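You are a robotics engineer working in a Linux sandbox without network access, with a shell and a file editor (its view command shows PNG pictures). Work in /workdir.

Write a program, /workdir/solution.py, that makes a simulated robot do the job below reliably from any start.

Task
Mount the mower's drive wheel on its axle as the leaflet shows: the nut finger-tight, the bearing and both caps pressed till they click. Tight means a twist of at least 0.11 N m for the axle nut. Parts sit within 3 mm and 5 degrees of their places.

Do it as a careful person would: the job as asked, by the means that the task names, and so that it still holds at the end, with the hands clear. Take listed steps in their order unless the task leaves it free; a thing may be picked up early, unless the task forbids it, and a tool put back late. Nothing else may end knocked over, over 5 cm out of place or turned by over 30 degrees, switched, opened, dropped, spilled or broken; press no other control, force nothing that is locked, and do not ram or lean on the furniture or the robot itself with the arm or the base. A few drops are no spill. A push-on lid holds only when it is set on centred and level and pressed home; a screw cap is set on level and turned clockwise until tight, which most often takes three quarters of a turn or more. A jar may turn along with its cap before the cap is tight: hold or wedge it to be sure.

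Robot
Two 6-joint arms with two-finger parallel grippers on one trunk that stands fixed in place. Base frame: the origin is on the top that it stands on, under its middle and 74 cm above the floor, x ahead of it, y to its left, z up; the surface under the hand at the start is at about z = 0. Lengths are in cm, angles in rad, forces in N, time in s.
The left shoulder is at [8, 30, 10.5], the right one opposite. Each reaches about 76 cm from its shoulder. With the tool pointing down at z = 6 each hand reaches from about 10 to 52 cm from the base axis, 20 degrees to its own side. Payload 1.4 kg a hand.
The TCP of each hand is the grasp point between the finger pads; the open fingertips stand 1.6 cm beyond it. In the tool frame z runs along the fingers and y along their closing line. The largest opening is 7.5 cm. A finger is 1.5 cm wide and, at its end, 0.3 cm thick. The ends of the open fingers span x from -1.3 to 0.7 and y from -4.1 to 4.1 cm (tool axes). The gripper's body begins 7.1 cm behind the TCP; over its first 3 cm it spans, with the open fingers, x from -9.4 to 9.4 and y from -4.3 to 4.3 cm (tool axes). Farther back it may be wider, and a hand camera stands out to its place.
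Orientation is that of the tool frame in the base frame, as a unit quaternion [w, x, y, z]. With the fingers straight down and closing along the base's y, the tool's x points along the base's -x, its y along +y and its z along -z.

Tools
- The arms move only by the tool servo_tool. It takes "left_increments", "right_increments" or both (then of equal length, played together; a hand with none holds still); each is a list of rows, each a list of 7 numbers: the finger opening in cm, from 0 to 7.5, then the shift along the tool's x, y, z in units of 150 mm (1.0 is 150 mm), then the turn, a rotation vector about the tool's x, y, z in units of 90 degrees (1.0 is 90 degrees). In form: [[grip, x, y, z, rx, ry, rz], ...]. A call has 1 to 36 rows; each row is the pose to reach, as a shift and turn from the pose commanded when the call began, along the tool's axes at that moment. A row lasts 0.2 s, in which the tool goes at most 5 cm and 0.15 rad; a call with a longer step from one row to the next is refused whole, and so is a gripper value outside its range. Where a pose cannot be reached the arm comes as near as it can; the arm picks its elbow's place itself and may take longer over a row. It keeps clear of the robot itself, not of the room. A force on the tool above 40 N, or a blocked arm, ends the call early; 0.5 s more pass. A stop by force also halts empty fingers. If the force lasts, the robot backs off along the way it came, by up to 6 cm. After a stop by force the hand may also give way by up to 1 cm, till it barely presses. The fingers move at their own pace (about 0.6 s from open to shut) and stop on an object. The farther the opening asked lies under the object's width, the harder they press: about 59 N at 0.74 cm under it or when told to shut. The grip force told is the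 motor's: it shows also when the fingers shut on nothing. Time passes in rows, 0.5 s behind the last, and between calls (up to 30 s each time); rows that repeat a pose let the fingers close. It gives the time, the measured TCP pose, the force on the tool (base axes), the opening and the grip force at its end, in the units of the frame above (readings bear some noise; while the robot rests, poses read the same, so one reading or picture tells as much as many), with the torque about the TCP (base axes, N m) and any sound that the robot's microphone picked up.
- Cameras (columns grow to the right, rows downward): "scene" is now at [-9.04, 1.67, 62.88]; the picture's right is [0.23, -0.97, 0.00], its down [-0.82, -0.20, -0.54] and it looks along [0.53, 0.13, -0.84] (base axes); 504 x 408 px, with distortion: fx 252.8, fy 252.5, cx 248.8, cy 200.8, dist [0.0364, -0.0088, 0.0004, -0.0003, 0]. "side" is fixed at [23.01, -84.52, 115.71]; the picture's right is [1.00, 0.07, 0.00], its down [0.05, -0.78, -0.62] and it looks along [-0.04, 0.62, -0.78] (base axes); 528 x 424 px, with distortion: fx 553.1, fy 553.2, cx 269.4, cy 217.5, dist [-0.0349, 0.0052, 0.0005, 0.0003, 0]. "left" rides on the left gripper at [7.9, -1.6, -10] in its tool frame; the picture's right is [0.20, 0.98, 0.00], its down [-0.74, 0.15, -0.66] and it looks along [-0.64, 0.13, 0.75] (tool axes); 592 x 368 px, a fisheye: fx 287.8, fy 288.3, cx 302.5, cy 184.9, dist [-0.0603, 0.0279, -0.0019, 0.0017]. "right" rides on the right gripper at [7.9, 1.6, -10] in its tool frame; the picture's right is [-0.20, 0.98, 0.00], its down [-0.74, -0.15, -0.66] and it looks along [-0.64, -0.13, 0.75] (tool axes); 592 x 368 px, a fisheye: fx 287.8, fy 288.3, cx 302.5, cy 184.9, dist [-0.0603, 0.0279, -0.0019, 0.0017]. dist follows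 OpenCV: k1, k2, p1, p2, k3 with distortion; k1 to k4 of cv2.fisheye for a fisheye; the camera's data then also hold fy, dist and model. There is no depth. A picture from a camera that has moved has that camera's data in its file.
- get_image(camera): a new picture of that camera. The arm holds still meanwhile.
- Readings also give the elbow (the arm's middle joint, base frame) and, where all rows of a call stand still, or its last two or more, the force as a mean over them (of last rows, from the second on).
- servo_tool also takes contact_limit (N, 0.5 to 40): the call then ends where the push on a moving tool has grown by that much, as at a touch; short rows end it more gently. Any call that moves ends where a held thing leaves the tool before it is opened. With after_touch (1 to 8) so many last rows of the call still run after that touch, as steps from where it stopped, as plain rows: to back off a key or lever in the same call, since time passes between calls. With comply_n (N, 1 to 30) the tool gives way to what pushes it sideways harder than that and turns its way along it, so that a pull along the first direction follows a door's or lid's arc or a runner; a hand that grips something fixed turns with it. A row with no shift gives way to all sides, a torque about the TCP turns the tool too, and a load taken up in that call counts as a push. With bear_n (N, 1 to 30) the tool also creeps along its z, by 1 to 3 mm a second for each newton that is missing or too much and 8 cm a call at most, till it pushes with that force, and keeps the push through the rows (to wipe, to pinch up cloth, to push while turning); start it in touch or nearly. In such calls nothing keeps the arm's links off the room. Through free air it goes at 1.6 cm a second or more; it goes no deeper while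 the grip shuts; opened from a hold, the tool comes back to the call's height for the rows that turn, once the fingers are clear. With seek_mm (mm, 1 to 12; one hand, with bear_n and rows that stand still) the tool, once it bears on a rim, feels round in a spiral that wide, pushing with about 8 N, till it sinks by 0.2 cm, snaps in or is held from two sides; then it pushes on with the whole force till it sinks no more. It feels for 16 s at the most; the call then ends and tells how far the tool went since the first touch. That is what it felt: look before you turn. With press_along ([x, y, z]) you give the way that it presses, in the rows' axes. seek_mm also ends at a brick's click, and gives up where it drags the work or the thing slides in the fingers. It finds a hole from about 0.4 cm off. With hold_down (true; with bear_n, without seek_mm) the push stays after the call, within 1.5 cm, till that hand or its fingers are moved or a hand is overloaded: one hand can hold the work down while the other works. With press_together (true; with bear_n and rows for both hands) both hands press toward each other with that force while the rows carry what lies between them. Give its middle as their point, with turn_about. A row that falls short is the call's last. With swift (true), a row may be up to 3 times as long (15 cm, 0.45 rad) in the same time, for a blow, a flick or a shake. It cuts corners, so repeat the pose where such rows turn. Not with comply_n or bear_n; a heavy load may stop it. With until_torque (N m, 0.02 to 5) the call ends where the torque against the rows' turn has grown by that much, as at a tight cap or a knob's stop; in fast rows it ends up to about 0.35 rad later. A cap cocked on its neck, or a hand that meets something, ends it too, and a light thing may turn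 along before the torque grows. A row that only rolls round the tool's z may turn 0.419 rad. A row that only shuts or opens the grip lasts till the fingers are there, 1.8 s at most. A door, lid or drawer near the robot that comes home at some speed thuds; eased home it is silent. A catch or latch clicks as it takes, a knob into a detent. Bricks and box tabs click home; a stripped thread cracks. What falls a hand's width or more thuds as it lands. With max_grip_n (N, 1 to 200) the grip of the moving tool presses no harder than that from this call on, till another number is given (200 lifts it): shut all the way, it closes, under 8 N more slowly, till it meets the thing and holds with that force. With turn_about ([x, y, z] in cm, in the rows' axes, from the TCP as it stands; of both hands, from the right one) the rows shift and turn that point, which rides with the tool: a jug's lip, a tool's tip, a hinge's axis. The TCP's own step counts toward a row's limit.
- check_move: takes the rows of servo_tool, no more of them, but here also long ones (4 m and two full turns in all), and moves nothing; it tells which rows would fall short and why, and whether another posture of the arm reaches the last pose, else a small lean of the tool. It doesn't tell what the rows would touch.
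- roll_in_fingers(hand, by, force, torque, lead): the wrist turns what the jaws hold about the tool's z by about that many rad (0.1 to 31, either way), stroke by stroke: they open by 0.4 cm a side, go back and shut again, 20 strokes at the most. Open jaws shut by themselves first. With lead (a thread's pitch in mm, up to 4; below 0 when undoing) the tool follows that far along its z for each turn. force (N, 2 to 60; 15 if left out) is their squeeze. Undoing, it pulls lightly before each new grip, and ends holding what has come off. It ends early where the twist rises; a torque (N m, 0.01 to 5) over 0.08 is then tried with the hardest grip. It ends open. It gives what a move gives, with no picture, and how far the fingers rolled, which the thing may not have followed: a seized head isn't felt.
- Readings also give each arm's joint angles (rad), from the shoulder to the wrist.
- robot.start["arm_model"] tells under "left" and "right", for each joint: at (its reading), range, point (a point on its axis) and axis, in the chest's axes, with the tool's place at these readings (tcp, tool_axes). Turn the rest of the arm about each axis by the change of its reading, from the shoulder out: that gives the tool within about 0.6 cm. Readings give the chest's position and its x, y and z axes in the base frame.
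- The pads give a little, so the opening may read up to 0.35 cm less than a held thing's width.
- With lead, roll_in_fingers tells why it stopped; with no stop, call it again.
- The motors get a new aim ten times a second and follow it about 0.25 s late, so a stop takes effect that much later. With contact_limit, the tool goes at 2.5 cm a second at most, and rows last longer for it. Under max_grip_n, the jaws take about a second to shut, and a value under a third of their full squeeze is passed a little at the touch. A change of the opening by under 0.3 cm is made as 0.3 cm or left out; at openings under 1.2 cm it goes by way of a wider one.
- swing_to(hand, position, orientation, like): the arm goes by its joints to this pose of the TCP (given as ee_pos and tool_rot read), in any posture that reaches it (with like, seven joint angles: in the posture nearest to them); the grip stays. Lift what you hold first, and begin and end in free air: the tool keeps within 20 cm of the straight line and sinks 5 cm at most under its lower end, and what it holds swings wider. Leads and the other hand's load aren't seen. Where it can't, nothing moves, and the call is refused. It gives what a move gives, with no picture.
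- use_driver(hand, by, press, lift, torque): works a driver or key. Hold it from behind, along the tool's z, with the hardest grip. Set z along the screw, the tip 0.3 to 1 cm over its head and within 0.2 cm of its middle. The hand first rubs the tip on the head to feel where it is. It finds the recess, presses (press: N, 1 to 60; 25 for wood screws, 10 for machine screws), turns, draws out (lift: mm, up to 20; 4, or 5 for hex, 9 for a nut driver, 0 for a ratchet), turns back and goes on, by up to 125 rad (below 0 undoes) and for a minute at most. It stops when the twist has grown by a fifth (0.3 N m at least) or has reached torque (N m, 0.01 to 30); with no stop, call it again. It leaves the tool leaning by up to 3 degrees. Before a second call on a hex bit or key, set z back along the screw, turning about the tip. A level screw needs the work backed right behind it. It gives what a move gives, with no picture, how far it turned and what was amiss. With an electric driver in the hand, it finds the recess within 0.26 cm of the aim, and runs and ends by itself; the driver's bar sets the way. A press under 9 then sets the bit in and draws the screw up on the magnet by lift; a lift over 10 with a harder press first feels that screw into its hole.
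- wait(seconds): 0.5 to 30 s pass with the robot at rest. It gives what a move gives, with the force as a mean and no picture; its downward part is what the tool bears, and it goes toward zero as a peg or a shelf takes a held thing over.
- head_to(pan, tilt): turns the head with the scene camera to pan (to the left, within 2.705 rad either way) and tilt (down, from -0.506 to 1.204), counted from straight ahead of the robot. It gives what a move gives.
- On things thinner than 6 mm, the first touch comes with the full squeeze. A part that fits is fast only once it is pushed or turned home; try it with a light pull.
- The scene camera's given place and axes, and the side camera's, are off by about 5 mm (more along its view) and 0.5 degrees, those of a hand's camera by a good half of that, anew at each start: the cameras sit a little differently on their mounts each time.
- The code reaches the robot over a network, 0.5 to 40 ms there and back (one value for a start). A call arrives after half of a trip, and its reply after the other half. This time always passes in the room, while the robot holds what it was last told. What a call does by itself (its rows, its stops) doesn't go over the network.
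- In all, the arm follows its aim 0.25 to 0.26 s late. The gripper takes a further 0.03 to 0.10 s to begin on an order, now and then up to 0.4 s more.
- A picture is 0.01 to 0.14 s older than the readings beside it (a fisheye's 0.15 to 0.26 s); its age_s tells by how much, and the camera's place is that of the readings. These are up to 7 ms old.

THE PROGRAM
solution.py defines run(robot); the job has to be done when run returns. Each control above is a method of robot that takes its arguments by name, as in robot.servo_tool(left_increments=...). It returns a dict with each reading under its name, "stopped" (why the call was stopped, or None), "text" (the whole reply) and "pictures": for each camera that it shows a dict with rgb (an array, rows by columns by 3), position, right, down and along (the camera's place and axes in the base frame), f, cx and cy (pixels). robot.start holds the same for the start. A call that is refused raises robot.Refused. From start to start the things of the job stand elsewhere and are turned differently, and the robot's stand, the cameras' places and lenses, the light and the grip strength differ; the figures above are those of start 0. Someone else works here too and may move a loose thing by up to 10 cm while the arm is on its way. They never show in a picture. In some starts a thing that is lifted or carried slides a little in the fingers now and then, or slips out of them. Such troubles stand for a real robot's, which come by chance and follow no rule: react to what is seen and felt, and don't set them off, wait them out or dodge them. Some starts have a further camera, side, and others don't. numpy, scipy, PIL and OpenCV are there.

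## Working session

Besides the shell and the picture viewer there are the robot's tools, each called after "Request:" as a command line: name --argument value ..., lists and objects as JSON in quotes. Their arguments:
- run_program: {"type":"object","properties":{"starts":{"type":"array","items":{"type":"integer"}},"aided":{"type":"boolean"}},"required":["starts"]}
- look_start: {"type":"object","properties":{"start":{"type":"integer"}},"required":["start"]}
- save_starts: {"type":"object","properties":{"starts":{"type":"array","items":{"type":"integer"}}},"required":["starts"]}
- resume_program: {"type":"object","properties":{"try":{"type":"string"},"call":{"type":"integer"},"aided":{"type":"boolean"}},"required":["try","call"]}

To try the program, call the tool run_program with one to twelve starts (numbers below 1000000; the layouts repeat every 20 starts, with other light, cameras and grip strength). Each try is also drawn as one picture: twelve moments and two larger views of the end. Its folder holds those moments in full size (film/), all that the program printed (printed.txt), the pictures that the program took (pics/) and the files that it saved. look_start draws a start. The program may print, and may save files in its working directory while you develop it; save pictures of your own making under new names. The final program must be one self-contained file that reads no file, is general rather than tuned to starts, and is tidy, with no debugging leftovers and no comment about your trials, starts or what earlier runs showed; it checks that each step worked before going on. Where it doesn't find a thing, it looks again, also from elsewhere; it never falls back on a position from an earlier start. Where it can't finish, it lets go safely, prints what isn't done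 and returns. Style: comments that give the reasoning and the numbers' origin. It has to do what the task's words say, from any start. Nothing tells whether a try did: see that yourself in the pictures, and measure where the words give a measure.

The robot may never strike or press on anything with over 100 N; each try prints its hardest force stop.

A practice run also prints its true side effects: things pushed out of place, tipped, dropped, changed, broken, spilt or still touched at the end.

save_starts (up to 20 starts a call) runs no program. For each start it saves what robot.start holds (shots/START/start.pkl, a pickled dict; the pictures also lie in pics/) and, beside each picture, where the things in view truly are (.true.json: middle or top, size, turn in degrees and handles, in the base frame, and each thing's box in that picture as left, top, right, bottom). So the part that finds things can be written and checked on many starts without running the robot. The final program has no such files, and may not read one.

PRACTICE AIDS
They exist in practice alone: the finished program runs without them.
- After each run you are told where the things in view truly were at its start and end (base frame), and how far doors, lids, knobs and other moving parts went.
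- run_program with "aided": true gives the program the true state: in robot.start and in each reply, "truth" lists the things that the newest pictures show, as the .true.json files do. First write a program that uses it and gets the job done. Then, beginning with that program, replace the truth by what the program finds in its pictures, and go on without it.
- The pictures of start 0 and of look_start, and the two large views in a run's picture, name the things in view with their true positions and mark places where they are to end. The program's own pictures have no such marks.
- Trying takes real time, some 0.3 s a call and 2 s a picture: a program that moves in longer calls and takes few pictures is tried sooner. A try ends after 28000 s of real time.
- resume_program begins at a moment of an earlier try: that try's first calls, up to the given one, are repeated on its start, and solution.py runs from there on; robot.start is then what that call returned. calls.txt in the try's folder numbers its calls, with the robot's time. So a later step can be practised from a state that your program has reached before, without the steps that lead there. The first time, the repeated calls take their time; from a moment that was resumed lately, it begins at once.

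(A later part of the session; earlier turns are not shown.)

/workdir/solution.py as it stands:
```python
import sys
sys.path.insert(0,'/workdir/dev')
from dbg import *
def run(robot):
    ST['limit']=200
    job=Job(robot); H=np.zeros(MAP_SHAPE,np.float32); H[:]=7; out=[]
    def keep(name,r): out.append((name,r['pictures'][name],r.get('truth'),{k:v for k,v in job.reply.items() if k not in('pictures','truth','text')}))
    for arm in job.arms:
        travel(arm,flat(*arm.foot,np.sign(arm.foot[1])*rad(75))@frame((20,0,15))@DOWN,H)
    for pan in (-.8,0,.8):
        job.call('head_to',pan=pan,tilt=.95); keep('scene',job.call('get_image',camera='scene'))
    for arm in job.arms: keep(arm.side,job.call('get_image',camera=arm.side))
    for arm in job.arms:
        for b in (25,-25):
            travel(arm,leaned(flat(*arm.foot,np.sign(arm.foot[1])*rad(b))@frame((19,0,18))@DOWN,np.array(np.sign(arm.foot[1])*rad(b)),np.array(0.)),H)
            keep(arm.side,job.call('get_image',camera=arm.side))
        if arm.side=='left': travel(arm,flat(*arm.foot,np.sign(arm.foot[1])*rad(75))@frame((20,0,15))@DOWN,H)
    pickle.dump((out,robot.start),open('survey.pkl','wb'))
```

Request:
run_program --starts '[1,2,3,4,5,6,7,8,9,10]' --aided true

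```text
start 1: the program crashed; ended at 14 s after 10 calls; force stops 0; side effects: none; picture: runs/025_start1/film.png
truly, at the start (base frame, cm): dust shield middle [32.7, -5.4, 0.8], turned -83.0 degrees; pinion gear middle [45.9, 24.8, 0.7], turned 4.0 degrees; drive wheel middle [24.8, 53.2, 2.2], turned 34.0 degrees; pinion cap middle [23.0, 26.1, 0.5], turned 138.0 degrees; wheel bearing middle [16.9, 17.9, 0.6], turned -138.0 degrees; axle nut middle [13.7, -11.0, 0.6], turned 89.0 degrees; hub cap middle [48.9, -6.4, 1.5], turned -66.0 degrees; carburetor middle [40.7, -39.5, 2.6], turned -102.0 degrees; insulator block middle [30.7, -39.3, 0.7], turned -82.0 degrees; carburetor gasket middle [37.0, -50.0, 1.5], turned -90.0 degrees; spacer plate middle [43.5, -50.0, 1.6], turned -90.0 degrees; wheel leaflet middle [63.1, 34.1, 13.3], turned -80.0 degrees; gasket stand middle [37.0, -50.0, 0.7], turned -90.0 degrees; port gasket middle [30.5, -50.0, 1.5], turned -90.0 degrees; hank of rope middle [69.0, -23.0, 4.4], turned -84.0 degrees
truly, at the end (base frame, cm): dust shield middle [32.7, -5.4, 0.8], turned -83.0 degrees; pinion gear middle [45.9, 24.8, 0.7], turned 4.0 degrees; drive wheel middle [24.8, 53.2, 2.2], turned 34.0 degrees; pinion cap middle [23.0, 26.1, 0.5], turned 138.0 degrees; wheel bearing middle [16.9, 17.9, 0.6], turned -138.0 degrees; axle nut middle [13.7, -11.0, 0.6], turned 89.0 degrees; hub cap middle [48.9, -6.4, 1.5], turned -66.0 degrees; port gasket middle [30.5, -50.0, 1.5], turned -90.0 degrees; insulator block middle [30.7, -39.3, 0.7], turned -82.0 degrees; carburetor gasket middle [37.0, -50.0, 1.5], turned -90.0 degrees; gasket stand middle [37.0, -50.0, 0.7], turned -90.0 degrees; carburetor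 middle [40.7, -39.5, 2.6], turned -102.0 degrees; spacer plate middle [43.5, -50.0, 1.6], turned -90.0 degrees; air cleaner base middle [30.5, -87.0, 0.6], turned -86.0 degrees
Traceback (most recent call last):
  File "solution.py", line 15, in run
    travel(arm,leaned(flat(*arm.foot,np.sign(arm.foot[1])*rad(b))@frame((19,0,18))@DOWN,np.array(np.sign(arm.foot[1])*rad(b)),np.array(0.)),H)
    ~~~~~~^^^^^^^^^^^^^^^^^^^^^^^^^^^^^^^^^^^^^^^^^^^^^^^^^^^^^^^^^^^^^^^^^^^^^^^^^^^^^^^^^^^^^^^^^^^^^^^^^^^^^^^^^^^^^^^^^^^^^^^^^^^^^^^^^^^^
  File "/workdir/dev/core.py", line 661, in travel
    raise Trouble(f'the {arm.side} arm cannot reach {goal[:3, 3].round(1)}')
core.Trouble: the left arm cannot reach [23.2 38.  18. ]

start 2: the program crashed; ended at 14 s after 10 calls; force stops 0; side effects: none; picture: runs/025_start2/film.png
truly, at the start (base frame, cm): dust shield middle [43.3, 15.3, 0.8], turned -74.0 degrees; pinion gear middle [17.3, 28.4, 0.7], turned 13.0 degrees; drive wheel middle [19.1, 62.4, 2.2], turned -138.0 degrees; pinion cap middle [25.6, 13.2, 0.5], turned -117.0 degrees; wheel bearing middle [22.3, 22.8, 0.6], turned -28.0 degrees; axle nut middle [23.7, -9.4, 0.6], turned 6.0 degrees; hub cap middle [18.4, 2.8, 1.5], turned -144.0 degrees; carburetor middle [40.7, -29.5, 2.6], turned -102.0 degrees; insulator block middle [30.7, -29.3, 0.7], turned -82.0 degrees; carburetor gasket middle [37.0, -40.0, 1.5], turned -90.0 degrees; spacer plate middle [43.5, -40.0, 1.6], turned -90.0 degrees; gasket stand middle [37.0, -40.0, 0.7], turned -90.0 degrees; port gasket middle [30.5, -40.0, 1.5], turned -90.0 degrees; wheel leaflet middle [64.5, 33.9, 13.3], turned -89.0 degrees; hank of rope middle [69.0, -13.0, 4.4], turned -84.0 degrees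; carburetor leaflet middle [65.9, -63.0, 13.3], turned -90.0 degrees
truly, at the end (base frame, cm): dust shield middle [43.3, 15.3, 0.8], turned -74.0 degrees; pinion gear middle [17.3, 28.4, 0.7], turned 13.0 degrees; drive wheel middle [19.1, 62.4, 2.2], turned -138.0 degrees; pinion cap middle [25.6, 13.2, 0.5], turned -117.0 degrees; wheel bearing middle [22.3, 22.8, 0.6], turned -28.0 degrees; axle nut middle [23.7, -9.4, 0.6], turned 6.0 degrees; hub cap middle [18.4, 2.8, 1.5], turned -144.0 degrees; port gasket middle [30.5, -40.0, 1.5], turned -90.0 degrees; carburetor gasket middle [37.0, -40.0, 1.5], turned -90.0 degrees; insulator block middle [30.7, -29.3, 0.7], turned -82.0 degrees; gasket stand middle [37.0, -40.0, 0.7], turned -90.0 degrees; spacer plate middle [43.5, -40.0, 1.6], turned -90.0 degrees; carburetor middle [40.7, -29.5, 2.6], turned -102.0 degrees; air cleaner base middle [30.5, -77.0, 0.6], turned -86.0 degrees
Traceback (most recent call last):
  File "solution.py", line 15, in run
    travel(arm,leaned(flat(*arm.foot,np.sign(arm.foot[1])*rad(b))@frame((19,0,18))@DOWN,np.array(np.sign(arm.foot[1])*rad(b)),np.array(0.)),H)
    ~~~~~~^^^^^^^^^^^^^^^^^^^^^^^^^^^^^^^^^^^^^^^^^^^^^^^^^^^^^^^^^^^^^^^^^^^^^^^^^^^^^^^^^^^^^^^^^^^^^^^^^^^^^^^^^^^^^^^^^^^^^^^^^^^^^^^^^^^^
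  File "/workdir/dev/core.py", line 661, in travel
    raise Trouble(f'the {arm.side} arm cannot reach {goal[:3, 3].round(1)}')
core.Trouble: the left arm cannot reach [23.2 38.  18. ]

start 3: the program crashed; ended at 14 s after 10 calls; force stops 0; side effects: none; picture: runs/025_start3/film.png
truly, at the start (base frame, cm): dust shield middle [35.9, -6.4, 0.8], turned 139.0 degrees; pinion gear middle [20.0, -0.7, 0.7], turned 26.0 degrees; drive wheel middle [37.2, 36.6, 2.2], turned 100.0 degrees; pinion cap middle [25.2, 10.6, 0.5], turned 125.0 degrees; wheel bearing middle [27.0, -22.4, 0.6], turned -172.0 degrees; axle nut middle [26.3, -36.9, 0.6], turned 123.0 degrees; hub cap middle [37.4, -27.9, 1.5], turned 105.0 degrees; carburetor middle [40.7, -49.5, 2.6], turned -102.0 degrees; insulator block middle [30.7, -49.3, 0.7], turned -82.0 degrees; hank of rope middle [69.0, -33.0, 4.4], turned -84.0 degrees; wheel leaflet middle [64.4, 10.0, 13.3], turned -95.0 degrees; carburetor gasket middle [37.0, -60.0, 1.5], turned -90.0 degrees; spacer plate middle [43.5, -60.0, 1.6], turned -90.0 degrees; gasket stand middle [37.0, -60.0, 0.7], turned -90.0 degrees; port gasket middle [30.5, -60.0, 1.5], turned -90.0 degrees; paint can middle [66.0, 64.0, 7.9], turned -70.0 degrees
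truly, at the end (base frame, cm): dust shield middle [35.9, -6.4, 0.8], turned 139.0 degrees; pinion gear middle [20.0, -0.7, 0.7], turned 26.0 degrees; drive wheel middle [37.2, 36.6, 2.2], turned 100.0 degrees; pinion cap middle [25.2, 10.6, 0.5], turned 125.0 degrees; wheel bearing middle [27.0, -22.4, 0.6], turned -172.0 degrees; axle nut middle [26.3, -36.9, 0.6], turned 123.0 degrees; hub cap middle [37.4, -27.9, 1.5], turned 105.0 degrees; insulator block middle [30.7, -49.3, 0.7], turned -82.0 degrees; port gasket middle [30.5, -60.0, 1.5], turned -90.0 degrees; carburetor gasket middle [37.0, -60.0, 1.5], turned -90.0 degrees; gasket stand middle [37.0, -60.0, 0.7], turned -90.0 degrees; carburetor middle [40.7, -49.5, 2.6], turned -102.0 degrees; spacer plate middle [43.5, -60.0, 1.6], turned -90.0 degrees
Traceback (most recent call last):
  File "solution.py", line 15, in run
    travel(arm,leaned(flat(*arm.foot,np.sign(arm.foot[1])*rad(b))@frame((19,0,18))@DOWN,np.array(np.sign(arm.foot[1])*rad(b)),np.array(0.)),H)
    ~~~~~~^^^^^^^^^^^^^^^^^^^^^^^^^^^^^^^^^^^^^^^^^^^^^^^^^^^^^^^^^^^^^^^^^^^^^^^^^^^^^^^^^^^^^^^^^^^^^^^^^^^^^^^^^^^^^^^^^^^^^^^^^^^^^^^^^^^^
  File "/workdir/dev/core.py", line 661, in travel
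    raise Trouble(f'the {arm.side} arm cannot reach {goal[:3, 3].round(1)}')
core.Trouble: the left arm cannot reach [23.2 38.  18. ]

start 4: the program crashed; ended at 14 s after 10 calls; force stops 0; side effects: none; picture: runs/025_start4/film.png
truly, at the start (base frame, cm): dust shield middle [43.7, -1.6, 0.8], turned 40.0 degrees; pinion gear middle [19.5, 14.0, 0.7], turned 169.0 degrees; drive wheel middle [31.8, 61.1, 2.2], turned -48.0 degrees; pinion cap middle [20.7, -13.1, 0.5], turned 139.0 degrees; wheel bearing middle [25.9, -2.0, 0.6], turned 148.0 degrees; axle nut middle [30.5, -17.5, 0.6], turned -115.0 degrees; hub cap middle [36.2, -24.4, 1.5], turned -92.0 degrees; carburetor middle [40.7, -39.5, 2.6], turned -102.0 degrees; insulator block middle [30.7, -39.3, 0.7], turned -82.0 degrees; carburetor gasket middle [37.0, -50.0, 1.5], turned -90.0 degrees; spacer plate middle [43.5, -50.0, 1.6], turned -90.0 degrees; gasket stand middle [37.0, -50.0, 0.7], turned -90.0 degrees; port gasket middle [30.5, -50.0, 1.5], turned -90.0 degrees; wheel leaflet middle [65.8, 26.6, 13.3], turned -89.0 degrees; hank of rope middle [69.0, -23.0, 4.4], turned -84.0 degrees
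truly, at the end (base frame, cm): dust shield middle [43.7, -1.6, 0.8], turned 40.0 degrees; pinion gear middle [19.5, 14.0, 0.7], turned 169.0 degrees; drive wheel middle [31.8, 61.1, 2.2], turned -48.0 degrees; pinion cap middle [20.7, -13.1, 0.5], turned 139.0 degrees; wheel bearing middle [25.9, -2.0, 0.6], turned 148.0 degrees; axle nut middle [30.5, -17.5, 0.6], turned -115.0 degrees; hub cap middle [36.2, -24.4, 1.5], turned -92.0 degrees; port gasket middle [30.5, -50.0, 1.5], turned -90.0 degrees; insulator block middle [30.7, -39.3, 0.7], turned -82.0 degrees; carburetor gasket middle [37.0, -50.0, 1.5], turned -90.0 degrees; gasket stand middle [37.0, -50.0, 0.7], turned -90.0 degrees; carburetor middle [40.7, -39.5, 2.6], turned -102.0 degrees; spacer plate middle [43.5, -50.0, 1.6], turned -90.0 degrees; air cleaner base middle [30.5, -87.0, 0.6], turned -86.0 degrees
Traceback (most recent call last):
  File "solution.py", line 15, in run
    travel(arm,leaned(flat(*arm.foot,np.sign(arm.foot[1])*rad(b))@frame((19,0,18))@DOWN,np.array(np.sign(arm.foot[1])*rad(b)),np.array(0.)),H)
    ~~~~~~^^^^^^^^^^^^^^^^^^^^^^^^^^^^^^^^^^^^^^^^^^^^^^^^^^^^^^^^^^^^^^^^^^^^^^^^^^^^^^^^^^^^^^^^^^^^^^^^^^^^^^^^^^^^^^^^^^^^^^^^^^^^^^^^^^^^
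  File "/workdir/dev/core.py", line 661, in travel
    raise Trouble(f'the {arm.side} arm cannot reach {goal[:3, 3].round(1)}')
core.Trouble: the left arm cannot reach [23.2 38.  18. ]

start 5: the program crashed; ended at 14 s after 10 calls; force stops 0; side effects: none; picture: runs/025_start5/film.png
truly, at the start (base frame, cm): dust shield middle [31.3, -6.4, 0.8], turned -162.0 degrees; pinion gear middle [41.5, -23.3, 0.7], turned 51.0 degrees; drive wheel middle [27.1, 45.3, 2.2], turned 66.0 degrees; pinion cap middle [45.3, -2.5, 0.5], turned 154.0 degrees; wheel bearing middle [19.6, -22.3, 0.6], turned 59.0 degrees; axle nut middle [12.5, 12.1, 0.6], turned -138.0 degrees; hub cap middle [12.4, -5.3, 1.5], turned 59.0 degrees; carburetor middle [35.7, -49.5, 2.6], turned -102.0 degrees; wheel leaflet middle [60.2, 13.8, 13.3], turned -89.0 degrees; hank of rope middle [64.0, -33.0, 4.4], turned -84.0 degrees; insulator block middle [25.7, -49.3, 0.7], turned -82.0 degrees; spacer plate middle [38.5, -60.0, 1.6], turned -90.0 degrees; carburetor gasket middle [32.0, -60.0, 1.5], turned -90.0 degrees; gasket stand middle [32.0, -60.0, 0.7], turned -90.0 degrees; port gasket middle [25.5, -60.0, 1.5], turned -90.0 degrees; paint can middle [61.0, 64.0, 7.9], turned -70.0 degrees
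truly, at the end (base frame, cm): dust shield middle [31.3, -6.4, 0.8], turned -162.0 degrees; pinion gear middle [41.5, -23.3, 0.7], turned 51.0 degrees; drive wheel middle [27.1, 45.3, 2.2], turned 66.0 degrees; pinion cap middle [45.3, -2.5, 0.5], turned 154.0 degrees; wheel bearing middle [19.6, -22.3, 0.6], turned 59.0 degrees; axle nut middle [12.5, 12.1, 0.6], turned -138.0 degrees; hub cap middle [12.4, -5.3, 1.5], turned 59.0 degrees; insulator block middle [25.7, -49.3, 0.7], turned -82.0 degrees; port gasket middle [25.5, -60.0, 1.5], turned -90.0 degrees; carburetor gasket middle [32.0, -60.0, 1.5], turned -90.0 degrees; gasket stand middle [32.0, -60.0, 0.7], turned -90.0 degrees; carburetor middle [35.7, -49.5, 2.6], turned -102.0 degrees; spacer plate middle [38.5, -60.0, 1.6], turned -90.0 degrees
Traceback (most recent call last):
  File "solution.py", line 15, in run
    travel(arm,leaned(flat(*arm.foot,np.sign(arm.foot[1])*rad(b))@frame((19,0,18))@DOWN,np.array(np.sign(arm.foot[1])*rad(b)),np.array(0.)),H)
    ~~~~~~^^^^^^^^^^^^^^^^^^^^^^^^^^^^^^^^^^^^^^^^^^^^^^^^^^^^^^^^^^^^^^^^^^^^^^^^^^^^^^^^^^^^^^^^^^^^^^^^^^^^^^^^^^^^^^^^^^^^^^^^^^^^^^^^^^^^
  File "/workdir/dev/core.py", line 661, in travel
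    raise Trouble(f'the {arm.side} arm cannot reach {goal[:3, 3].round(1)}')
core.Trouble: the left arm cannot reach [23.2 38.  18. ]

start 6: the program crashed; ended at 14 s after 10 calls; force stops 0; side effects: none; picture: runs/025_start6/film.png
truly, at the start (base frame, cm): dust shield middle [41.5, -11.1, 0.8], turned -157.0 degrees; pinion gear middle [47.4, 11.3, 0.7], turned -16.0 degrees; drive wheel middle [30.3, 38.0, 2.2], turned -166.0 degrees; pinion cap middle [49.5, 18.4, 0.5], turned -132.0 degrees; wheel bearing middle [28.2, -31.2, 0.6], turned -169.0 degrees; axle nut middle [20.1, -1.3, 0.6], turned -131.0 degrees; hub cap middle [48.8, -28.6, 1.5], turned -95.0 degrees; carburetor middle [40.7, -49.5, 2.6], turned -102.0 degrees; insulator block middle [30.7, -49.3, 0.7], turned -82.0 degrees; hank of rope middle [69.0, -33.0, 4.4], turned -84.0 degrees; wheel leaflet middle [66.3, 10.2, 13.3], turned -91.0 degrees; carburetor gasket middle [37.0, -60.0, 1.5], turned -90.0 degrees; spacer plate middle [43.5, -60.0, 1.6], turned -90.0 degrees; gasket stand middle [37.0, -60.0, 0.7], turned -90.0 degrees; port gasket middle [30.5, -60.0, 1.5], turned -90.0 degrees; paint can middle [66.0, 64.0, 7.9], turned -70.0 degrees
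truly, at the end (base frame, cm): dust shield middle [41.5, -11.1, 0.8], turned -157.0 degrees; pinion gear middle [47.4, 11.3, 0.7], turned -16.0 degrees; drive wheel middle [30.3, 38.0, 2.2], turned -166.0 degrees; pinion cap middle [49.5, 18.4, 0.5], turned -132.0 degrees; wheel bearing middle [28.2, -31.2, 0.6], turned -169.0 degrees; axle nut middle [20.1, -1.3, 0.6], turned -131.0 degrees; hub cap middle [48.8, -28.6, 1.5], turned -95.0 degrees; insulator block middle [30.7, -49.3, 0.7], turned -82.0 degrees; port gasket middle [30.5, -60.0, 1.5], turned -90.0 degrees; carburetor gasket middle [37.0, -60.0, 1.5], turned -90.0 degrees; gasket stand middle [37.0, -60.0, 0.7], turned -90.0 degrees; carburetor middle [40.7, -49.5, 2.6], turned -102.0 degrees; spacer plate middle [43.5, -60.0, 1.6], turned -90.0 degrees
Traceback (most recent call last):
  File "solution.py", line 15, in run
    travel(arm,leaned(flat(*arm.foot,np.sign(arm.foot[1])*rad(b))@frame((19,0,18))@DOWN,np.array(np.sign(arm.foot[1])*rad(b)),np.array(0.)),H)
    ~~~~~~^^^^^^^^^^^^^^^^^^^^^^^^^^^^^^^^^^^^^^^^^^^^^^^^^^^^^^^^^^^^^^^^^^^^^^^^^^^^^^^^^^^^^^^^^^^^^^^^^^^^^^^^^^^^^^^^^^^^^^^^^^^^^^^^^^^^
  File "/workdir/dev/core.py", line 661, in travel
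    raise Trouble(f'the {arm.side} arm cannot reach {goal[:3, 3].round(1)}')
core.Trouble: the left arm cannot reach [23.2 38.  18. ]

start 7: the program crashed; ended at 14 s after 10 calls; force stops 0; side effects: none; picture: runs/025_start7/film.png
truly, at the start (base frame, cm): dust shield middle [41.7, -9.4, 0.8], turned -178.0 degrees; pinion gear middle [27.8, -18.7, 0.7], turned 88.0 degrees; drive wheel middle [29.7, 48.0, 2.2], turned 3.0 degrees; pinion cap middle [37.9, 9.9, 0.5], turned 178.0 degrees; wheel bearing middle [20.7, 17.8, 0.6], turned -111.0 degrees; axle nut middle [25.7, -11.7, 0.6], turned 103.0 degrees; hub cap middle [28.2, 2.7, 1.5], turned 162.0 degrees; carburetor middle [40.7, -39.5, 2.6], turned -102.0 degrees; insulator block middle [30.7, -39.3, 0.7], turned -82.0 degrees; carburetor gasket middle [37.0, -50.0, 1.5], turned -90.0 degrees; spacer plate middle [43.5, -50.0, 1.6], turned -90.0 degrees; gasket stand middle [37.0, -50.0, 0.7], turned -90.0 degrees; port gasket middle [30.5, -50.0, 1.5], turned -90.0 degrees; wheel leaflet middle [62.8, 16.0, 13.3], turned -85.0 degrees; hank of rope middle [69.0, -23.0, 4.4], turned -84.0 degrees
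truly, at the end (base frame, cm): dust shield middle [41.7, -9.4, 0.8], turned -178.0 degrees; pinion gear middle [27.8, -18.7, 0.7], turned 88.0 degrees; drive wheel middle [29.7, 48.0, 2.2], turned 3.0 degrees; pinion cap middle [37.9, 9.9, 0.5], turned 178.0 degrees; wheel bearing middle [20.7, 17.8, 0.6], turned -111.0 degrees; axle nut middle [25.7, -11.7, 0.6], turned 103.0 degrees; hub cap middle [28.2, 2.7, 1.5], turned 162.0 degrees; port gasket middle [30.5, -50.0, 1.5], turned -90.0 degrees; insulator block middle [30.7, -39.3, 0.7], turned -82.0 degrees; carburetor gasket middle [37.0, -50.0, 1.5], turned -90.0 degrees; gasket stand middle [37.0, -50.0, 0.7], turned -90.0 degrees; carburetor middle [40.7, -39.5, 2.6], turned -102.0 degrees; spacer plate middle [43.5, -50.0, 1.6], turned -90.0 degrees
Traceback (most recent call last):
  File "solution.py", line 15, in run
    travel(arm,leaned(flat(*arm.foot,np.sign(arm.foot[1])*rad(b))@frame((19,0,18))@DOWN,np.array(np.sign(arm.foot[1])*rad(b)),np.array(0.)),H)
    ~~~~~~^^^^^^^^^^^^^^^^^^^^^^^^^^^^^^^^^^^^^^^^^^^^^^^^^^^^^^^^^^^^^^^^^^^^^^^^^^^^^^^^^^^^^^^^^^^^^^^^^^^^^^^^^^^^^^^^^^^^^^^^^^^^^^^^^^^^
  File "/workdir/dev/core.py", line 661, in travel
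    raise Trouble(f'the {arm.side} arm cannot reach {goal[:3, 3].round(1)}')
core.Trouble: the left arm cannot reach [23.2 38.  18. ]

start 8: the program crashed; ended at 14 s after 10 calls; force stops 0; side effects: none; picture: runs/025_start8/film.png
truly, at the start (base frame, cm): dust shield middle [33.5, -13.2, 0.8], turned 166.0 degrees; pinion gear middle [54.6, -5.5, 0.7], turned 16.0 degrees; drive wheel middle [34.6, 37.3, 2.2], turned 56.0 degrees; pinion cap middle [25.1, -33.0, 0.5], turned 144.0 degrees; wheel bearing middle [33.7, -1.4, 0.6], turned 179.0 degrees; axle nut middle [45.6, 2.5, 0.6], turned -28.0 degrees; hub cap middle [47.2, -37.8, 1.5], turned -122.0 degrees; carburetor middle [40.7, -49.5, 2.6], turned -102.0 degrees; wheel leaflet middle [63.5, 21.0, 13.3], turned -93.0 degrees; insulator block middle [30.7, -49.3, 0.7], turned -82.0 degrees; hank of rope middle [69.0, -33.0, 4.4], turned -84.0 degrees; carburetor gasket middle [37.0, -60.0, 1.5], turned -90.0 degrees; spacer plate middle [43.5, -60.0, 1.6], turned -90.0 degrees; gasket stand middle [37.0, -60.0, 0.7], turned -90.0 degrees; port gasket middle [30.5, -60.0, 1.5], turned -90.0 degrees; paint can middle [66.0, 64.0, 7.9], turned -70.0 degrees
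truly, at the end (base frame, cm): dust shield middle [33.5, -13.2, 0.8], turned 166.0 degrees; pinion gear middle [54.6, -5.5, 0.7], turned 16.0 degrees; drive wheel middle [34.6, 37.3, 2.2], turned 56.0 degrees; pinion cap middle [25.1, -33.0, 0.5], turned 144.0 degrees; wheel bearing middle [33.7, -1.4, 0.6], turned 179.0 degrees; axle nut middle [45.6, 2.5, 0.6], turned -28.0 degrees; hub cap middle [47.2, -37.8, 1.5], turned -122.0 degrees; insulator block middle [30.7, -49.3, 0.7], turned -82.0 degrees; port gasket middle [30.5, -60.0, 1.5], turned -90.0 degrees; carburetor gasket middle [37.0, -60.0, 1.5], turned -90.0 degrees; gasket stand middle [37.0, -60.0, 0.7], turned -90.0 degrees; carburetor middle [40.7, -49.5, 2.6], turned -102.0 degrees; spacer plate middle [43.5, -60.0, 1.6], turned -90.0 degrees
Traceback (most recent call last):
  File "solution.py", line 15, in run
    travel(arm,leaned(flat(*arm.foot,np.sign(arm.foot[1])*rad(b))@frame((19,0,18))@DOWN,np.array(np.sign(arm.foot[1])*rad(b)),np.array(0.)),H)
    ~~~~~~^^^^^^^^^^^^^^^^^^^^^^^^^^^^^^^^^^^^^^^^^^^^^^^^^^^^^^^^^^^^^^^^^^^^^^^^^^^^^^^^^^^^^^^^^^^^^^^^^^^^^^^^^^^^^^^^^^^^^^^^^^^^^^^^^^^^
  File "/workdir/dev/core.py", line 661, in travel
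    raise Trouble(f'the {arm.side} arm cannot reach {goal[:3, 3].round(1)}')
core.Trouble: the left arm cannot reach [23.2 38.  18. ]

start 9: the program crashed; ended at 13 s after 10 calls; force stops 0; side effects: none; picture: runs/025_start9/film.png
truly, at the start (base frame, cm): dust shield middle [26.6, -16.3, 0.8], turned -78.0 degrees; pinion gear middle [40.4, 19.8, 0.7], turned 141.0 degrees; drive wheel middle [60.5, 22.1, 2.2], turned 26.0 degrees; pinion cap middle [23.4, 14.4, 0.5], turned -80.0 degrees; wheel bearing middle [11.0, -19.6, 0.6], turned 51.0 degrees; axle nut middle [17.5, -35.0, 0.6], turned -149.0 degrees; hub cap middle [12.3, 16.8, 1.5], turned -40.0 degrees; hank of rope middle [25.5, -50.9, 4.4], turned -129.0 degrees; wheel leaflet middle [62.5, -10.5, 13.3], turned -136.0 degrees; carburetor middle [-6.2, -42.6, 2.6], turned -147.0 degrees
truly, at the end (base frame, cm): dust shield middle [26.6, -16.3, 0.8], turned -78.0 degrees; pinion gear middle [40.4, 19.8, 0.7], turned 141.0 degrees; drive wheel middle [60.5, 22.1, 2.2], turned 26.0 degrees; pinion cap middle [23.4, 14.4, 0.5], turned -80.0 degrees; wheel bearing middle [11.0, -19.6, 0.6], turned 51.0 degrees; axle nut middle [17.5, -35.0, 0.6], turned -149.0 degrees; hub cap middle [12.3, 16.8, 1.5], turned -40.0 degrees; hank of rope middle [25.5, -50.9, 4.4], turned -129.0 degrees; carburetor middle [-6.2, -42.6, 2.6], turned -147.0 degrees; spacer plate middle [-11.6, -52.0, 1.6], turned -135.0 degrees; carburetor gasket middle [-16.2, -47.4, 1.5], turned -135.0 degrees; gasket stand middle [-16.3, -47.4, 0.7], turned -135.0 degrees; insulator block middle [-13.2, -35.4, 0.7], turned -127.0 degrees; port gasket middle [-20.8, -42.8, 1.5], turned -135.0 degrees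; carburetor leaflet middle [-12.1, -84.1, 13.3], turned -135.0 degrees
Traceback (most recent call last):
  File "solution.py", line 15, in run
    travel(arm,leaned(flat(*arm.foot,np.sign(arm.foot[1])*rad(b))@frame((19,0,18))@DOWN,np.array(np.sign(arm.foot[1])*rad(b)),np.array(0.)),H)
    ~~~~~~^^^^^^^^^^^^^^^^^^^^^^^^^^^^^^^^^^^^^^^^^^^^^^^^^^^^^^^^^^^^^^^^^^^^^^^^^^^^^^^^^^^^^^^^^^^^^^^^^^^^^^^^^^^^^^^^^^^^^^^^^^^^^^^^^^^^
  File "/workdir/dev/core.py", line 661, in travel
    raise Trouble(f'the {arm.side} arm cannot reach {goal[:3, 3].round(1)}')
core.Trouble: the left arm cannot reach [23.2 38.  18. ]

start 10: the program crashed; ended at 14 s after 10 calls; force stops 0; side effects: none; picture: runs/025_start10/film.png
truly, at the start (base frame, cm): dust shield middle [37.5, -6.7, 0.8], turned 58.0 degrees; pinion gear middle [18.6, -24.1, 0.7], turned 74.0 degrees; drive wheel middle [26.9, 46.3, 2.2], turned -77.0 degrees; pinion cap middle [11.4, 4.5, 0.5], turned 59.0 degrees; wheel bearing middle [18.1, 7.2, 0.6], turned -29.0 degrees; axle nut middle [8.0, -12.7, 0.6], turned -72.0 degrees; hub cap middle [33.3, -21.7, 1.5], turned 78.0 degrees; carburetor middle [35.7, -49.5, 2.6], turned -102.0 degrees; wheel leaflet middle [59.8, 15.5, 13.3], turned -87.0 degrees; hank of rope middle [64.0, -33.0, 4.4], turned -84.0 degrees; insulator block middle [25.7, -49.3, 0.7], turned -82.0 degrees; spacer plate middle [38.5, -60.0, 1.6], turned -90.0 degrees; carburetor gasket middle [32.0, -60.0, 1.5], turned -90.0 degrees; gasket stand middle [32.0, -60.0, 0.7], turned -90.0 degrees; port gasket middle [25.5, -60.0, 1.5], turned -90.0 degrees; paint can middle [61.0, 64.0, 7.9], turned -70.0 degrees
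truly, at the end (base frame, cm): dust shield middle [37.5, -6.7, 0.8], turned 58.0 degrees; pinion gear middle [18.6, -24.1, 0.7], turned 74.0 degrees; drive wheel middle [26.9, 46.3, 2.2], turned -77.0 degrees; pinion cap middle [11.4, 4.5, 0.5], turned 59.0 degrees; wheel bearing middle [18.1, 7.2, 0.6], turned -29.0 degrees; axle nut middle [8.0, -12.7, 0.6], turned -72.0 degrees; hub cap middle [33.3, -21.7, 1.5], turned 78.0 degrees; insulator block middle [25.7, -49.3, 0.7], turned -82.0 degrees; port gasket middle [25.5, -60.0, 1.5], turned -90.0 degrees; carburetor gasket middle [32.0, -60.0, 1.5], turned -90.0 degrees; gasket stand middle [32.0, -60.0, 0.7], turned -90.0 degrees; carburetor middle [35.7, -49.5, 2.6], turned -102.0 degrees; spacer plate middle [38.5, -60.0, 1.6], turned -90.0 degrees
Traceback (most recent call last):
  File "solution.py", line 15, in run
    travel(arm,leaned(flat(*arm.foot,np.sign(arm.foot[1])*rad(b))@frame((19,0,18))@DOWN,np.array(np.sign(arm.foot[1])*rad(b)),np.array(0.)),H)
    ~~~~~~^^^^^^^^^^^^^^^^^^^^^^^^^^^^^^^^^^^^^^^^^^^^^^^^^^^^^^^^^^^^^^^^^^^^^^^^^^^^^^^^^^^^^^^^^^^^^^^^^^^^^^^^^^^^^^^^^^^^^^^^^^^^^^^^^^^^
  File "/workdir/dev/core.py", line 661, in travel
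    raise Trouble(f'the {arm.side} arm cannot reach {goal[:3, 3].round(1)}')
core.Trouble: the left arm cannot reach [23.2 38.  18. ]
```

```bash
cd /workdir && sed -i "s/frame((19,0,18))/frame((20,0,15))/" solution.py && ls runs/025_start9/pics && cat runs/025_start9/pics/007_scene.json | head -c 600
```

```text
000_left.json
000_left.png
000_right.json
000_right.png
000_scene.json
000_scene.png
000_side.json
000_side.png
005_scene.json
005_scene.png
007_scene.json
007_scene.png
009_scene.json
009_scene.png
010_left.json
010_left.png
011_right.json
011_right.png
{"position": [-8.52, -0.01, 63.25], "right": [-0.0017, -1.0, 0.0], "down": [-0.8128, 0.0014, -0.5825], "along": [0.5825, -0.001, -0.8128], "f": 191.0, "cx": 248.8, "cy": 200.8, "fy": 190.8, "dist": [0.0364, -0.0088, 0.0004, -0.0003, 0], "model": "radial", "age_s": 0.032}
```

Request:
run_program --starts '[11,12,13,14,15,16,17,18,19]' --aided true

```text
start 11: the program ran to its end; ended at 33 s after 19 calls; force stops 0; side effects: none; picture: runs/026_start11/film.png
truly, at the start (base frame, cm): dust shield middle [34.7, -5.1, 0.8], turned -37.0 degrees; pinion gear middle [19.3, 7.9, 0.7], turned 12.0 degrees; drive wheel middle [34.6, 46.5, 2.2], turned -20.0 degrees; pinion cap middle [14.1, -14.6, 0.5], turned -89.0 degrees; wheel bearing middle [45.9, 22.1, 0.6], turned 89.0 degrees; axle nut middle [37.4, -31.9, 0.6], turned 123.0 degrees; hub cap middle [23.7, -23.1, 1.5], turned 162.0 degrees; carburetor middle [35.7, -49.5, 2.6], turned -102.0 degrees; wheel leaflet middle [60.9, 14.9, 13.3], turned -91.0 degrees; hank of rope middle [64.0, -33.0, 4.4], turned -84.0 degrees; insulator block middle [25.7, -49.3, 0.7], turned -82.0 degrees; spacer plate middle [38.5, -60.0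, 1.6], turned -90.0 degrees; carburetor gasket middle [32.0, -60.0, 1.5], turned -90.0 degrees; gasket stand middle [32.0, -60.0, 0.7], turned -90.0 degrees; port gasket middle [25.5, -60.0, 1.5], turned -90.0 degrees; paint can middle [61.0, 64.0, 7.9], turned -70.0 degrees
truly, at the end (base frame, cm): dust shield middle [34.7, -5.1, 0.8], turned -37.0 degrees; pinion gear middle [19.3, 7.9, 0.7], turned 12.0 degrees; drive wheel middle [34.6, 46.5, 2.2], turned -20.0 degrees; pinion cap middle [14.1, -14.6, 0.5], turned -89.0 degrees; wheel bearing middle [45.9, 22.1, 0.6], turned 89.0 degrees; axle nut middle [37.4, -31.9, 0.6], turned 123.0 degrees; hub cap middle [23.7, -23.1, 1.5], turned 162.0 degrees; insulator block middle [25.7, -49.3, 0.7], turned -82.0 degrees; carburetor middle [35.7, -49.5, 2.6], turned -102.0 degrees; port gasket middle [25.5, -60.0, 1.5], turned -90.0 degrees; carburetor gasket middle [32.0, -60.0, 1.5], turned -90.0 degrees; gasket stand middle [32.0, -60.0, 0.7], turned -90.0 degrees; hank of rope middle [64.0, -33.0, 4.4], turned -84.0 degrees; spacer plate middle [38.5, -60.0, 1.6], turned -90.0 degrees

start 12: the program crashed; ended at 3 s after 1 calls; force stops 0; side effects: none; picture: runs/026_start12/film.png
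truly, at the start (base frame, cm): dust shield middle [33.1, -43.4, 0.8], turned 94.0 degrees; pinion gear middle [36.2, -28.5, 0.7], turned 23.0 degrees; drive wheel middle [22.4, 5.1, 2.2], turned -124.0 degrees; pinion cap middle [20.0, -28.1, 0.5], turned 73.0 degrees; wheel bearing middle [25.1, -24.9, 0.6], turned -153.0 degrees; axle nut middle [15.7, -60.9, 0.6], turned -33.0 degrees; hub cap middle [57.1, -54.0, 1.5], turned -47.0 degrees; paint can middle [66.0, 34.0, 7.9], turned -70.0 degrees; wheel leaflet middle [57.6, -3.9, 13.3], turned -71.0 degrees
truly, at the end (base frame, cm): dust shield middle [33.1, -43.4, 0.8], turned 94.0 degrees; pinion gear middle [36.2, -28.5, 0.7], turned 23.0 degrees; drive wheel middle [22.4, 5.1, 2.2], turned -124.0 degrees; pinion cap middle [20.0, -28.1, 0.5], turned 73.0 degrees; wheel bearing middle [25.1, -24.9, 0.6], turned -153.0 degrees; axle nut middle [15.7, -60.9, 0.6], turned -33.0 degrees; hub cap middle [57.1, -54.0, 1.5], turned -47.0 degrees; wheel leaflet middle [57.6, -3.9, 13.3], turned -71.0 degrees; paint can middle [66.0, 34.0, 7.9], turned -70.0 degrees
Traceback (most recent call last):
  File "solution.py", line 9, in run
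    travel(arm,flat(*arm.foot,np.sign(arm.foot[1])*rad(75))@frame((20,0,15))@DOWN,H)
    ~~~~~~^^^^^^^^^^^^^^^^^^^^^^^^^^^^^^^^^^^^^^^^^^^^^^^^^^^^^^^^^^^^^^^^^^^^^^^^^^
  File "/workdir/dev/core.py", line 687, in travel
    arm.follow(route, 2.5 if arm.load else 3.5, rest=2)
    ~~~~~~~~~~^^^^^^^^^^^^^^^^^^^^^^^^^^^^^^^^^^^^^^^^^
  File "/workdir/dev/core.py", line 570, in follow
    self.send(np.stack([np.interp(when, length, column) for column in path.T], 1), rest, **options)
    ~~~~~~~~~^^^^^^^^^^^^^^^^^^^^^^^^^^^^^^^^^^^^^^^^^^^^^^^^^^^^^^^^^^^^^^^^^^^^^^^^^^^^^^^^^^^^^^
  File "/workdir/dev/core.py", line 557, in send
    raise Trouble(f"the {self.side} arm was stopped: {reply['stopped']}")
core.Trouble: the left arm was stopped: stopped in row 8 (left hand): the arm was blocked (forearm on something outside); the commanded pose is now the measured one

start 13: the program ran to its end; ended at 33 s after 19 calls; force stops 0; side effects: none; picture: runs/026_start13/film.png
truly, at the start (base frame, cm): dust shield middle [43.7, -13.4, 0.8], turned -14.0 degrees; pinion gear middle [18.5, -31.8, 0.7], turned 161.0 degrees; drive wheel middle [38.7, 39.6, 2.2], turned -54.0 degrees; pinion cap middle [29.0, -13.8, 0.5], turned -7.0 degrees; wheel bearing middle [34.4, -28.3, 0.6], turned 41.0 degrees; axle nut middle [26.8, -21.7, 0.6], turned 68.0 degrees; hub cap middle [41.6, -27.7, 1.5], turned 107.0 degrees; carburetor middle [40.7, -49.5, 2.6], turned -102.0 degrees; insulator block middle [30.7, -49.3, 0.7], turned -82.0 degrees; wheel leaflet middle [64.8, 16.5, 13.3], turned -89.0 degrees; hank of rope middle [69.0, -33.0, 4.4], turned -84.0 degrees; carburetor gasket middle [37.0, -60.0, 1.5], turned -90.0 degrees; spacer plate middle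 [43.5, -60.0, 1.6], turned -90.0 degrees; gasket stand middle [37.0, -60.0, 0.7], turned -90.0 degrees; port gasket middle [30.5, -60.0, 1.5], turned -90.0 degrees; paint can middle [66.0, 64.0, 7.9], turned -70.0 degrees
truly, at the end (base frame, cm): dust shield middle [43.7, -13.4, 0.8], turned -14.0 degrees; pinion gear middle [18.5, -31.8, 0.7], turned 161.0 degrees; drive wheel middle [38.7, 39.6, 2.2], turned -54.0 degrees; pinion cap middle [29.0, -13.8, 0.5], turned -7.0 degrees; wheel bearing middle [34.4, -28.3, 0.6], turned 41.0 degrees; axle nut middle [26.8, -21.7, 0.6], turned 68.0 degrees; hub cap middle [41.6, -27.7, 1.5], turned 107.0 degrees; insulator block middle [30.7, -49.3, 0.7], turned -82.0 degrees; carburetor middle [40.7, -49.5, 2.6], turned -102.0 degrees; port gasket middle [30.5, -60.0, 1.5], turned -90.0 degrees; carburetor gasket middle [37.0, -60.0, 1.5], turned -90.0 degrees; gasket stand middle [37.0, -60.0, 0.7], turned -90.0 degrees

start 14: the program ran to its end; ended at 33 s after 19 calls; force stops 0; side effects: none; picture: runs/026_start14/film.png
truly, at the start (base frame, cm): dust shield middle [53.5, -22.0, 0.8], turned -170.0 degrees; pinion gear middle [58.8, -1.7, 0.7], turned 79.0 degrees; drive wheel middle [38.7, 54.1, 2.2], turned -130.0 degrees; pinion cap middle [27.1, -0.3, 0.5], turned -2.0 degrees; wheel bearing middle [49.7, 4.7, 0.6], turned -133.0 degrees; axle nut middle [42.1, -7.7, 0.6], turned -148.0 degrees; hub cap middle [37.7, -29.5, 1.5], turned -163.0 degrees; carburetor middle [40.7, -49.5, 2.6], turned -102.0 degrees; wheel leaflet middle [64.2, 24.0, 13.3], turned -90.0 degrees; insulator block middle [30.7, -49.3, 0.7], turned -82.0 degrees; hank of rope middle [69.0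, -33.0, 4.4], turned -84.0 degrees; carburetor gasket middle [37.0, -60.0, 1.5], turned -90.0 degrees; spacer plate middle [43.5, -60.0, 1.6], turned -90.0 degrees; gasket stand middle [37.0, -60.0, 0.7], turned -90.0 degrees; port gasket middle [30.5, -60.0, 1.5], turned -90.0 degrees; paint can middle [66.0, 64.0, 7.9], turned -70.0 degrees
truly, at the end (base frame, cm): dust shield middle [53.5, -22.0, 0.8], turned -170.0 degrees; pinion gear middle [58.8, -1.7, 0.7], turned 79.0 degrees; drive wheel middle [38.7, 54.1, 2.2], turned -130.0 degrees; pinion cap middle [27.1, -0.3, 0.5], turned -2.0 degrees; wheel bearing middle [49.7, 4.7, 0.6], turned -133.0 degrees; axle nut middle [42.1, -7.7, 0.6], turned -148.0 degrees; hub cap middle [37.7, -29.5, 1.5], turned -163.0 degrees; insulator block middle [30.7, -49.3, 0.7], turned -82.0 degrees; carburetor middle [40.7, -49.5, 2.6], turned -102.0 degrees; port gasket middle [30.5, -60.0, 1.5], turned -90.0 degrees; carburetor gasket middle [37.0, -60.0, 1.5], turned -90.0 degrees; gasket stand middle [37.0, -60.0, 0.7], turned -90.0 degrees; spacer plate middle [43.5, -60.0, 1.6], turned -90.0 degrees

start 15: the program ran to its end; ended at 34 s after 19 calls; force stops 0; side effects: none; picture: runs/026_start15/film.png
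truly, at the start (base frame, cm): dust shield middle [42.4, -3.5, 0.8], turned -8.0 degrees; pinion gear middle [35.4, 9.0, 0.7], turned 148.0 degrees; drive wheel middle [24.6, 52.2, 2.2], turned -22.0 degrees; pinion cap middle [26.1, 21.0, 0.5], turned 63.0 degrees; wheel bearing middle [47.9, -21.3, 0.6], turned -58.0 degrees; axle nut middle [22.5, -9.4, 0.6], turned -39.0 degrees; hub cap middle [26.0, 7.6, 1.5], turned 155.0 degrees; carburetor middle [40.7, -39.5, 2.6], turned -102.0 degrees; insulator block middle [30.7, -39.3, 0.7], turned -82.0 degrees; carburetor gasket middle [37.0, -50.0, 1.5], turned -90.0 degrees; spacer plate middle [43.5, -50.0, 1.6], turned -90.0 degrees; gasket stand middle [37.0, -50.0, 0.7], turned -90.0 degrees; port gasket middle [30.5, -50.0, 1.5], turned -90.0 degrees; wheel leaflet middle [65.9, 25.0, 13.3], turned -90.0 degrees; hank of rope middle [69.0, -23.0, 4.4], turned -84.0 degrees
truly, at the end (base frame, cm): dust shield middle [42.4, -3.5, 0.8], turned -8.0 degrees; pinion gear middle [35.4, 9.0, 0.7], turned 148.0 degrees; drive wheel middle [24.6, 52.2, 2.2], turned -22.0 degrees; pinion cap middle [26.1, 21.0, 0.5], turned 63.0 degrees; wheel bearing middle [47.9, -21.3, 0.6], turned -58.0 degrees; axle nut middle [22.5, -9.4, 0.6], turned -39.0 degrees; hub cap middle [26.0, 7.6, 1.5], turned 155.0 degrees; insulator block middle [30.7, -39.3, 0.7], turned -82.0 degrees; carburetor middle [40.7, -39.5, 2.6], turned -102.0 degrees; port gasket middle [30.5, -50.0, 1.5], turned -90.0 degrees; carburetor gasket middle [37.0, -50.0, 1.5], turned -90.0 degrees; gasket stand middle [37.0, -50.0, 0.7], turned -90.0 degrees; spacer plate middle [43.5, -50.0, 1.6], turned -90.0 degrees

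start 16: the program ran to its end; ended at 34 s after 19 calls; force stops 0; side effects: none; picture: runs/026_start16/film.png
truly, at the start (base frame, cm): dust shield middle [39.1, -5.2, 0.8], turned -120.0 degrees; pinion gear middle [35.7, -21.8, 0.7], turned -75.0 degrees; drive wheel middle [30.9, 46.9, 2.2], turned 114.0 degrees; pinion cap middle [21.3, -19.3, 0.5], turned -153.0 degrees; wheel bearing middle [15.4, -19.1, 0.6], turned 173.0 degrees; axle nut middle [48.3, 20.0, 0.6], turned 135.0 degrees; hub cap middle [11.9, 2.6, 1.5], turned -56.0 degrees; carburetor middle [40.7, -39.5, 2.6], turned -102.0 degrees; insulator block middle [30.7, -39.3, 0.7], turned -82.0 degrees; wheel leaflet middle [62.7, 35.4, 13.3], turned -90.0 degrees; carburetor gasket middle [37.0, -50.0, 1.5], turned -90.0 degrees; spacer plate middle [43.5, -50.0, 1.6], turned -90.0 degrees; gasket stand middle [37.0, -50.0, 0.7], turned -90.0 degrees; port gasket middle [30.5, -50.0, 1.5], turned -90.0 degrees; hank of rope middle [69.0, -23.0, 4.4], turned -84.0 degrees
truly, at the end (base frame, cm): dust shield middle [39.1, -5.2, 0.8], turned -120.0 degrees; pinion gear middle [35.7, -21.8, 0.7], turned -75.0 degrees; drive wheel middle [30.9, 46.9, 2.2], turned 114.0 degrees; pinion cap middle [21.3, -19.3, 0.5], turned -153.0 degrees; wheel bearing middle [15.4, -19.1, 0.6], turned 173.0 degrees; axle nut middle [48.3, 20.0, 0.6], turned 135.0 degrees; hub cap middle [11.9, 2.6, 1.5], turned -56.0 degrees; insulator block middle [30.7, -39.3, 0.7], turned -82.0 degrees; carburetor middle [40.7, -39.5, 2.6], turned -102.0 degrees; port gasket middle [30.5, -50.0, 1.5], turned -90.0 degrees; carburetor gasket middle [37.0, -50.0, 1.5], turned -90.0 degrees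; gasket stand middle [37.0, -50.0, 0.7], turned -90.0 degrees; spacer plate middle [43.5, -50.0, 1.6], turned -90.0 degrees

start 17: the program ran to its end; ended at 34 s after 19 calls; force stops 0; side effects: none; picture: runs/026_start17/film.png
truly, at the start (base frame, cm): dust shield middle [29.4, -4.9, 0.8], turned 79.0 degrees; pinion gear middle [19.9, -19.2, 0.7], turned 142.0 degrees; drive wheel middle [29.1, 49.4, 2.2], turned -80.0 degrees; pinion cap middle [40.4, -18.1, 0.5], turned 10.0 degrees; wheel bearing middle [41.9, 12.5, 0.6], turned -81.0 degrees; axle nut middle [13.9, -19.4, 0.6], turned -114.0 degrees; hub cap middle [6.5, 8.4, 1.5], turned -158.0 degrees; hank of rope middle [59.0, -33.0, 4.4], turned -84.0 degrees; wheel leaflet middle [55.9, 15.0, 13.3], turned -90.0 degrees; carburetor middle [30.7, -49.5, 2.6], turned -102.0 degrees; insulator block middle [20.7, -49.3, 0.7], turned -82.0 degrees; spacer plate middle [33.5, -60.0, 1.6], turned -90.0 degrees; carburetor gasket middle [27.0, -60.0, 1.5], turned -90.0 degrees; gasket stand middle [27.0, -60.0, 0.7], turned -90.0 degrees; paint can middle [56.0, 64.0, 7.9], turned -70.0 degrees
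truly, at the end (base frame, cm): dust shield middle [29.4, -4.9, 0.8], turned 79.0 degrees; pinion gear middle [19.9, -19.2, 0.7], turned 142.0 degrees; drive wheel middle [29.1, 49.4, 2.2], turned -80.0 degrees; pinion cap middle [40.4, -18.1, 0.5], turned 10.0 degrees; wheel bearing middle [41.9, 12.5, 0.6], turned -81.0 degrees; axle nut middle [13.9, -19.4, 0.6], turned -114.0 degrees; hub cap middle [6.5, 8.4, 1.5], turned -158.0 degrees; carburetor middle [30.7, -49.5, 2.6], turned -102.0 degrees; insulator block middle [20.7, -49.3, 0.7], turned -82.0 degrees; hank of rope middle [59.0, -33.0, 4.4], turned -84.0 degrees; carburetor gasket middle [27.0, -60.0, 1.5], turned -90.0 degrees; port gasket middle [20.5, -60.0, 1.5], turned -90.0 degrees; gasket stand middle [27.0, -60.0, 0.7], turned -90.0 degrees; spacer plate middle [33.5, -60.0, 1.6], turned -90.0 degrees

start 18: the program ran to its end; ended at 33 s after 19 calls; force stops 0; side effects: none; picture: runs/026_start18/film.png
truly, at the start (base frame, cm): dust shield middle [45.5, -13.4, 0.8], turned -61.0 degrees; pinion gear middle [16.9, -28.4, 0.7], turned -61.0 degrees; drive wheel middle [28.0, 39.9, 2.2], turned -106.0 degrees; pinion cap middle [22.4, 4.9, 0.5], turned -146.0 degrees; wheel bearing middle [27.9, -11.8, 0.6], turned -86.0 degrees; axle nut middle [28.6, 1.3, 0.6], turned 90.0 degrees; hub cap middle [50.5, -34.0, 1.5], turned -178.0 degrees; wheel leaflet middle [57.7, 25.8, 13.3], turned -106.0 degrees; carburetor middle [40.7, -49.5, 2.6], turned -102.0 degrees; insulator block middle [30.7, -49.3, 0.7], turned -82.0 degrees; hank of rope middle [69.0, -33.0, 4.4], turned -84.0 degrees; carburetor gasket middle [37.0, -60.0, 1.5], turned -90.0 degrees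; spacer plate middle [43.5, -60.0, 1.6], turned -90.0 degrees; gasket stand middle [37.0, -60.0, 0.7], turned -90.0 degrees; port gasket middle [30.5, -60.0, 1.5], turned -90.0 degrees; paint can middle [66.0, 64.0, 7.9], turned -70.0 degrees
truly, at the end (base frame, cm): dust shield middle [45.5, -13.4, 0.8], turned -61.0 degrees; pinion gear middle [16.9, -28.4, 0.7], turned -61.0 degrees; drive wheel middle [28.0, 39.9, 2.2], turned -106.0 degrees; pinion cap middle [22.4, 4.9, 0.5], turned -146.0 degrees; wheel bearing middle [27.9, -11.8, 0.6], turned -86.0 degrees; axle nut middle [28.6, 1.3, 0.6], turned 90.0 degrees; hub cap middle [50.5, -34.0, 1.5], turned -178.0 degrees; insulator block middle [30.7, -49.3, 0.7], turned -82.0 degrees; carburetor middle [40.7, -49.5, 2.6], turned -102.0 degrees; port gasket middle [30.5, -60.0, 1.5], turned -90.0 degrees; carburetor gasket middle [37.0, -60.0, 1.5], turned -90.0 degrees; gasket stand middle [37.0, -60.0, 0.7], turned -90.0 degrees; spacer plate middle [43.5, -60.0, 1.6], turned -90.0 degrees

start 19: the program ran to its end; ended at 33 s after 19 calls; force stops 0; side effects: none; picture: runs/026_start19/film.png
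truly, at the start (base frame, cm): dust shield middle [31.2, -10.9, 0.8], turned -60.0 degrees; pinion gear middle [17.4, 0.5, 0.7], turned 73.0 degrees; drive wheel middle [26.4, 45.4, 2.2], turned 130.0 degrees; pinion cap middle [32.9, 4.7, 0.5], turned 175.0 degrees; wheel bearing middle [0.9, -9.8, 0.6], turned 141.0 degrees; axle nut middle [8.9, -5.5, 0.6], turned -29.0 degrees; hub cap middle [34.2, -29.0, 1.5], turned -150.0 degrees; wheel leaflet middle [54.7, 15.3, 13.3], turned -92.0 degrees; hank of rope middle [59.0, -33.0, 4.4], turned -84.0 degrees; carburetor middle [30.7, -49.5, 2.6], turned -102.0 degrees; insulator block middle [20.7, -49.3, 0.7], turned -82.0 degrees; spacer plate middle [33.5, -60.0, 1.6], turned -90.0 degrees; carburetor gasket middle [27.0, -60.0, 1.5], turned -90.0 degrees; gasket stand middle [27.0, -60.0, 0.7], turned -90.0 degrees; paint can middle [56.0, 64.0, 7.9], turned -70.0 degrees
truly, at the end (base frame, cm): dust shield middle [31.2, -10.9, 0.8], turned -60.0 degrees; pinion gear middle [17.4, 0.5, 0.7], turned 73.0 degrees; drive wheel middle [26.4, 45.4, 2.2], turned 130.0 degrees; pinion cap middle [32.9, 4.7, 0.5], turned 175.0 degrees; wheel bearing middle [0.9, -9.8, 0.6], turned 141.0 degrees; axle nut middle [8.9, -5.5, 0.6], turned -29.0 degrees; hub cap middle [34.2, -29.0, 1.5], turned -150.0 degrees; carburetor middle [30.7, -49.5, 2.6], turned -102.0 degrees; insulator block middle [20.7, -49.3, 0.7], turned -82.0 degrees; hank of rope middle [59.0, -33.0, 4.4], turned -84.0 degrees; carburetor gasket middle [27.0, -60.0, 1.5], turned -90.0 degrees; gasket stand middle [27.0, -60.0, 0.7], turned -90.0 degrees; spacer plate middle [33.5, -60.0, 1.6], turned -90.0 degrees
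```

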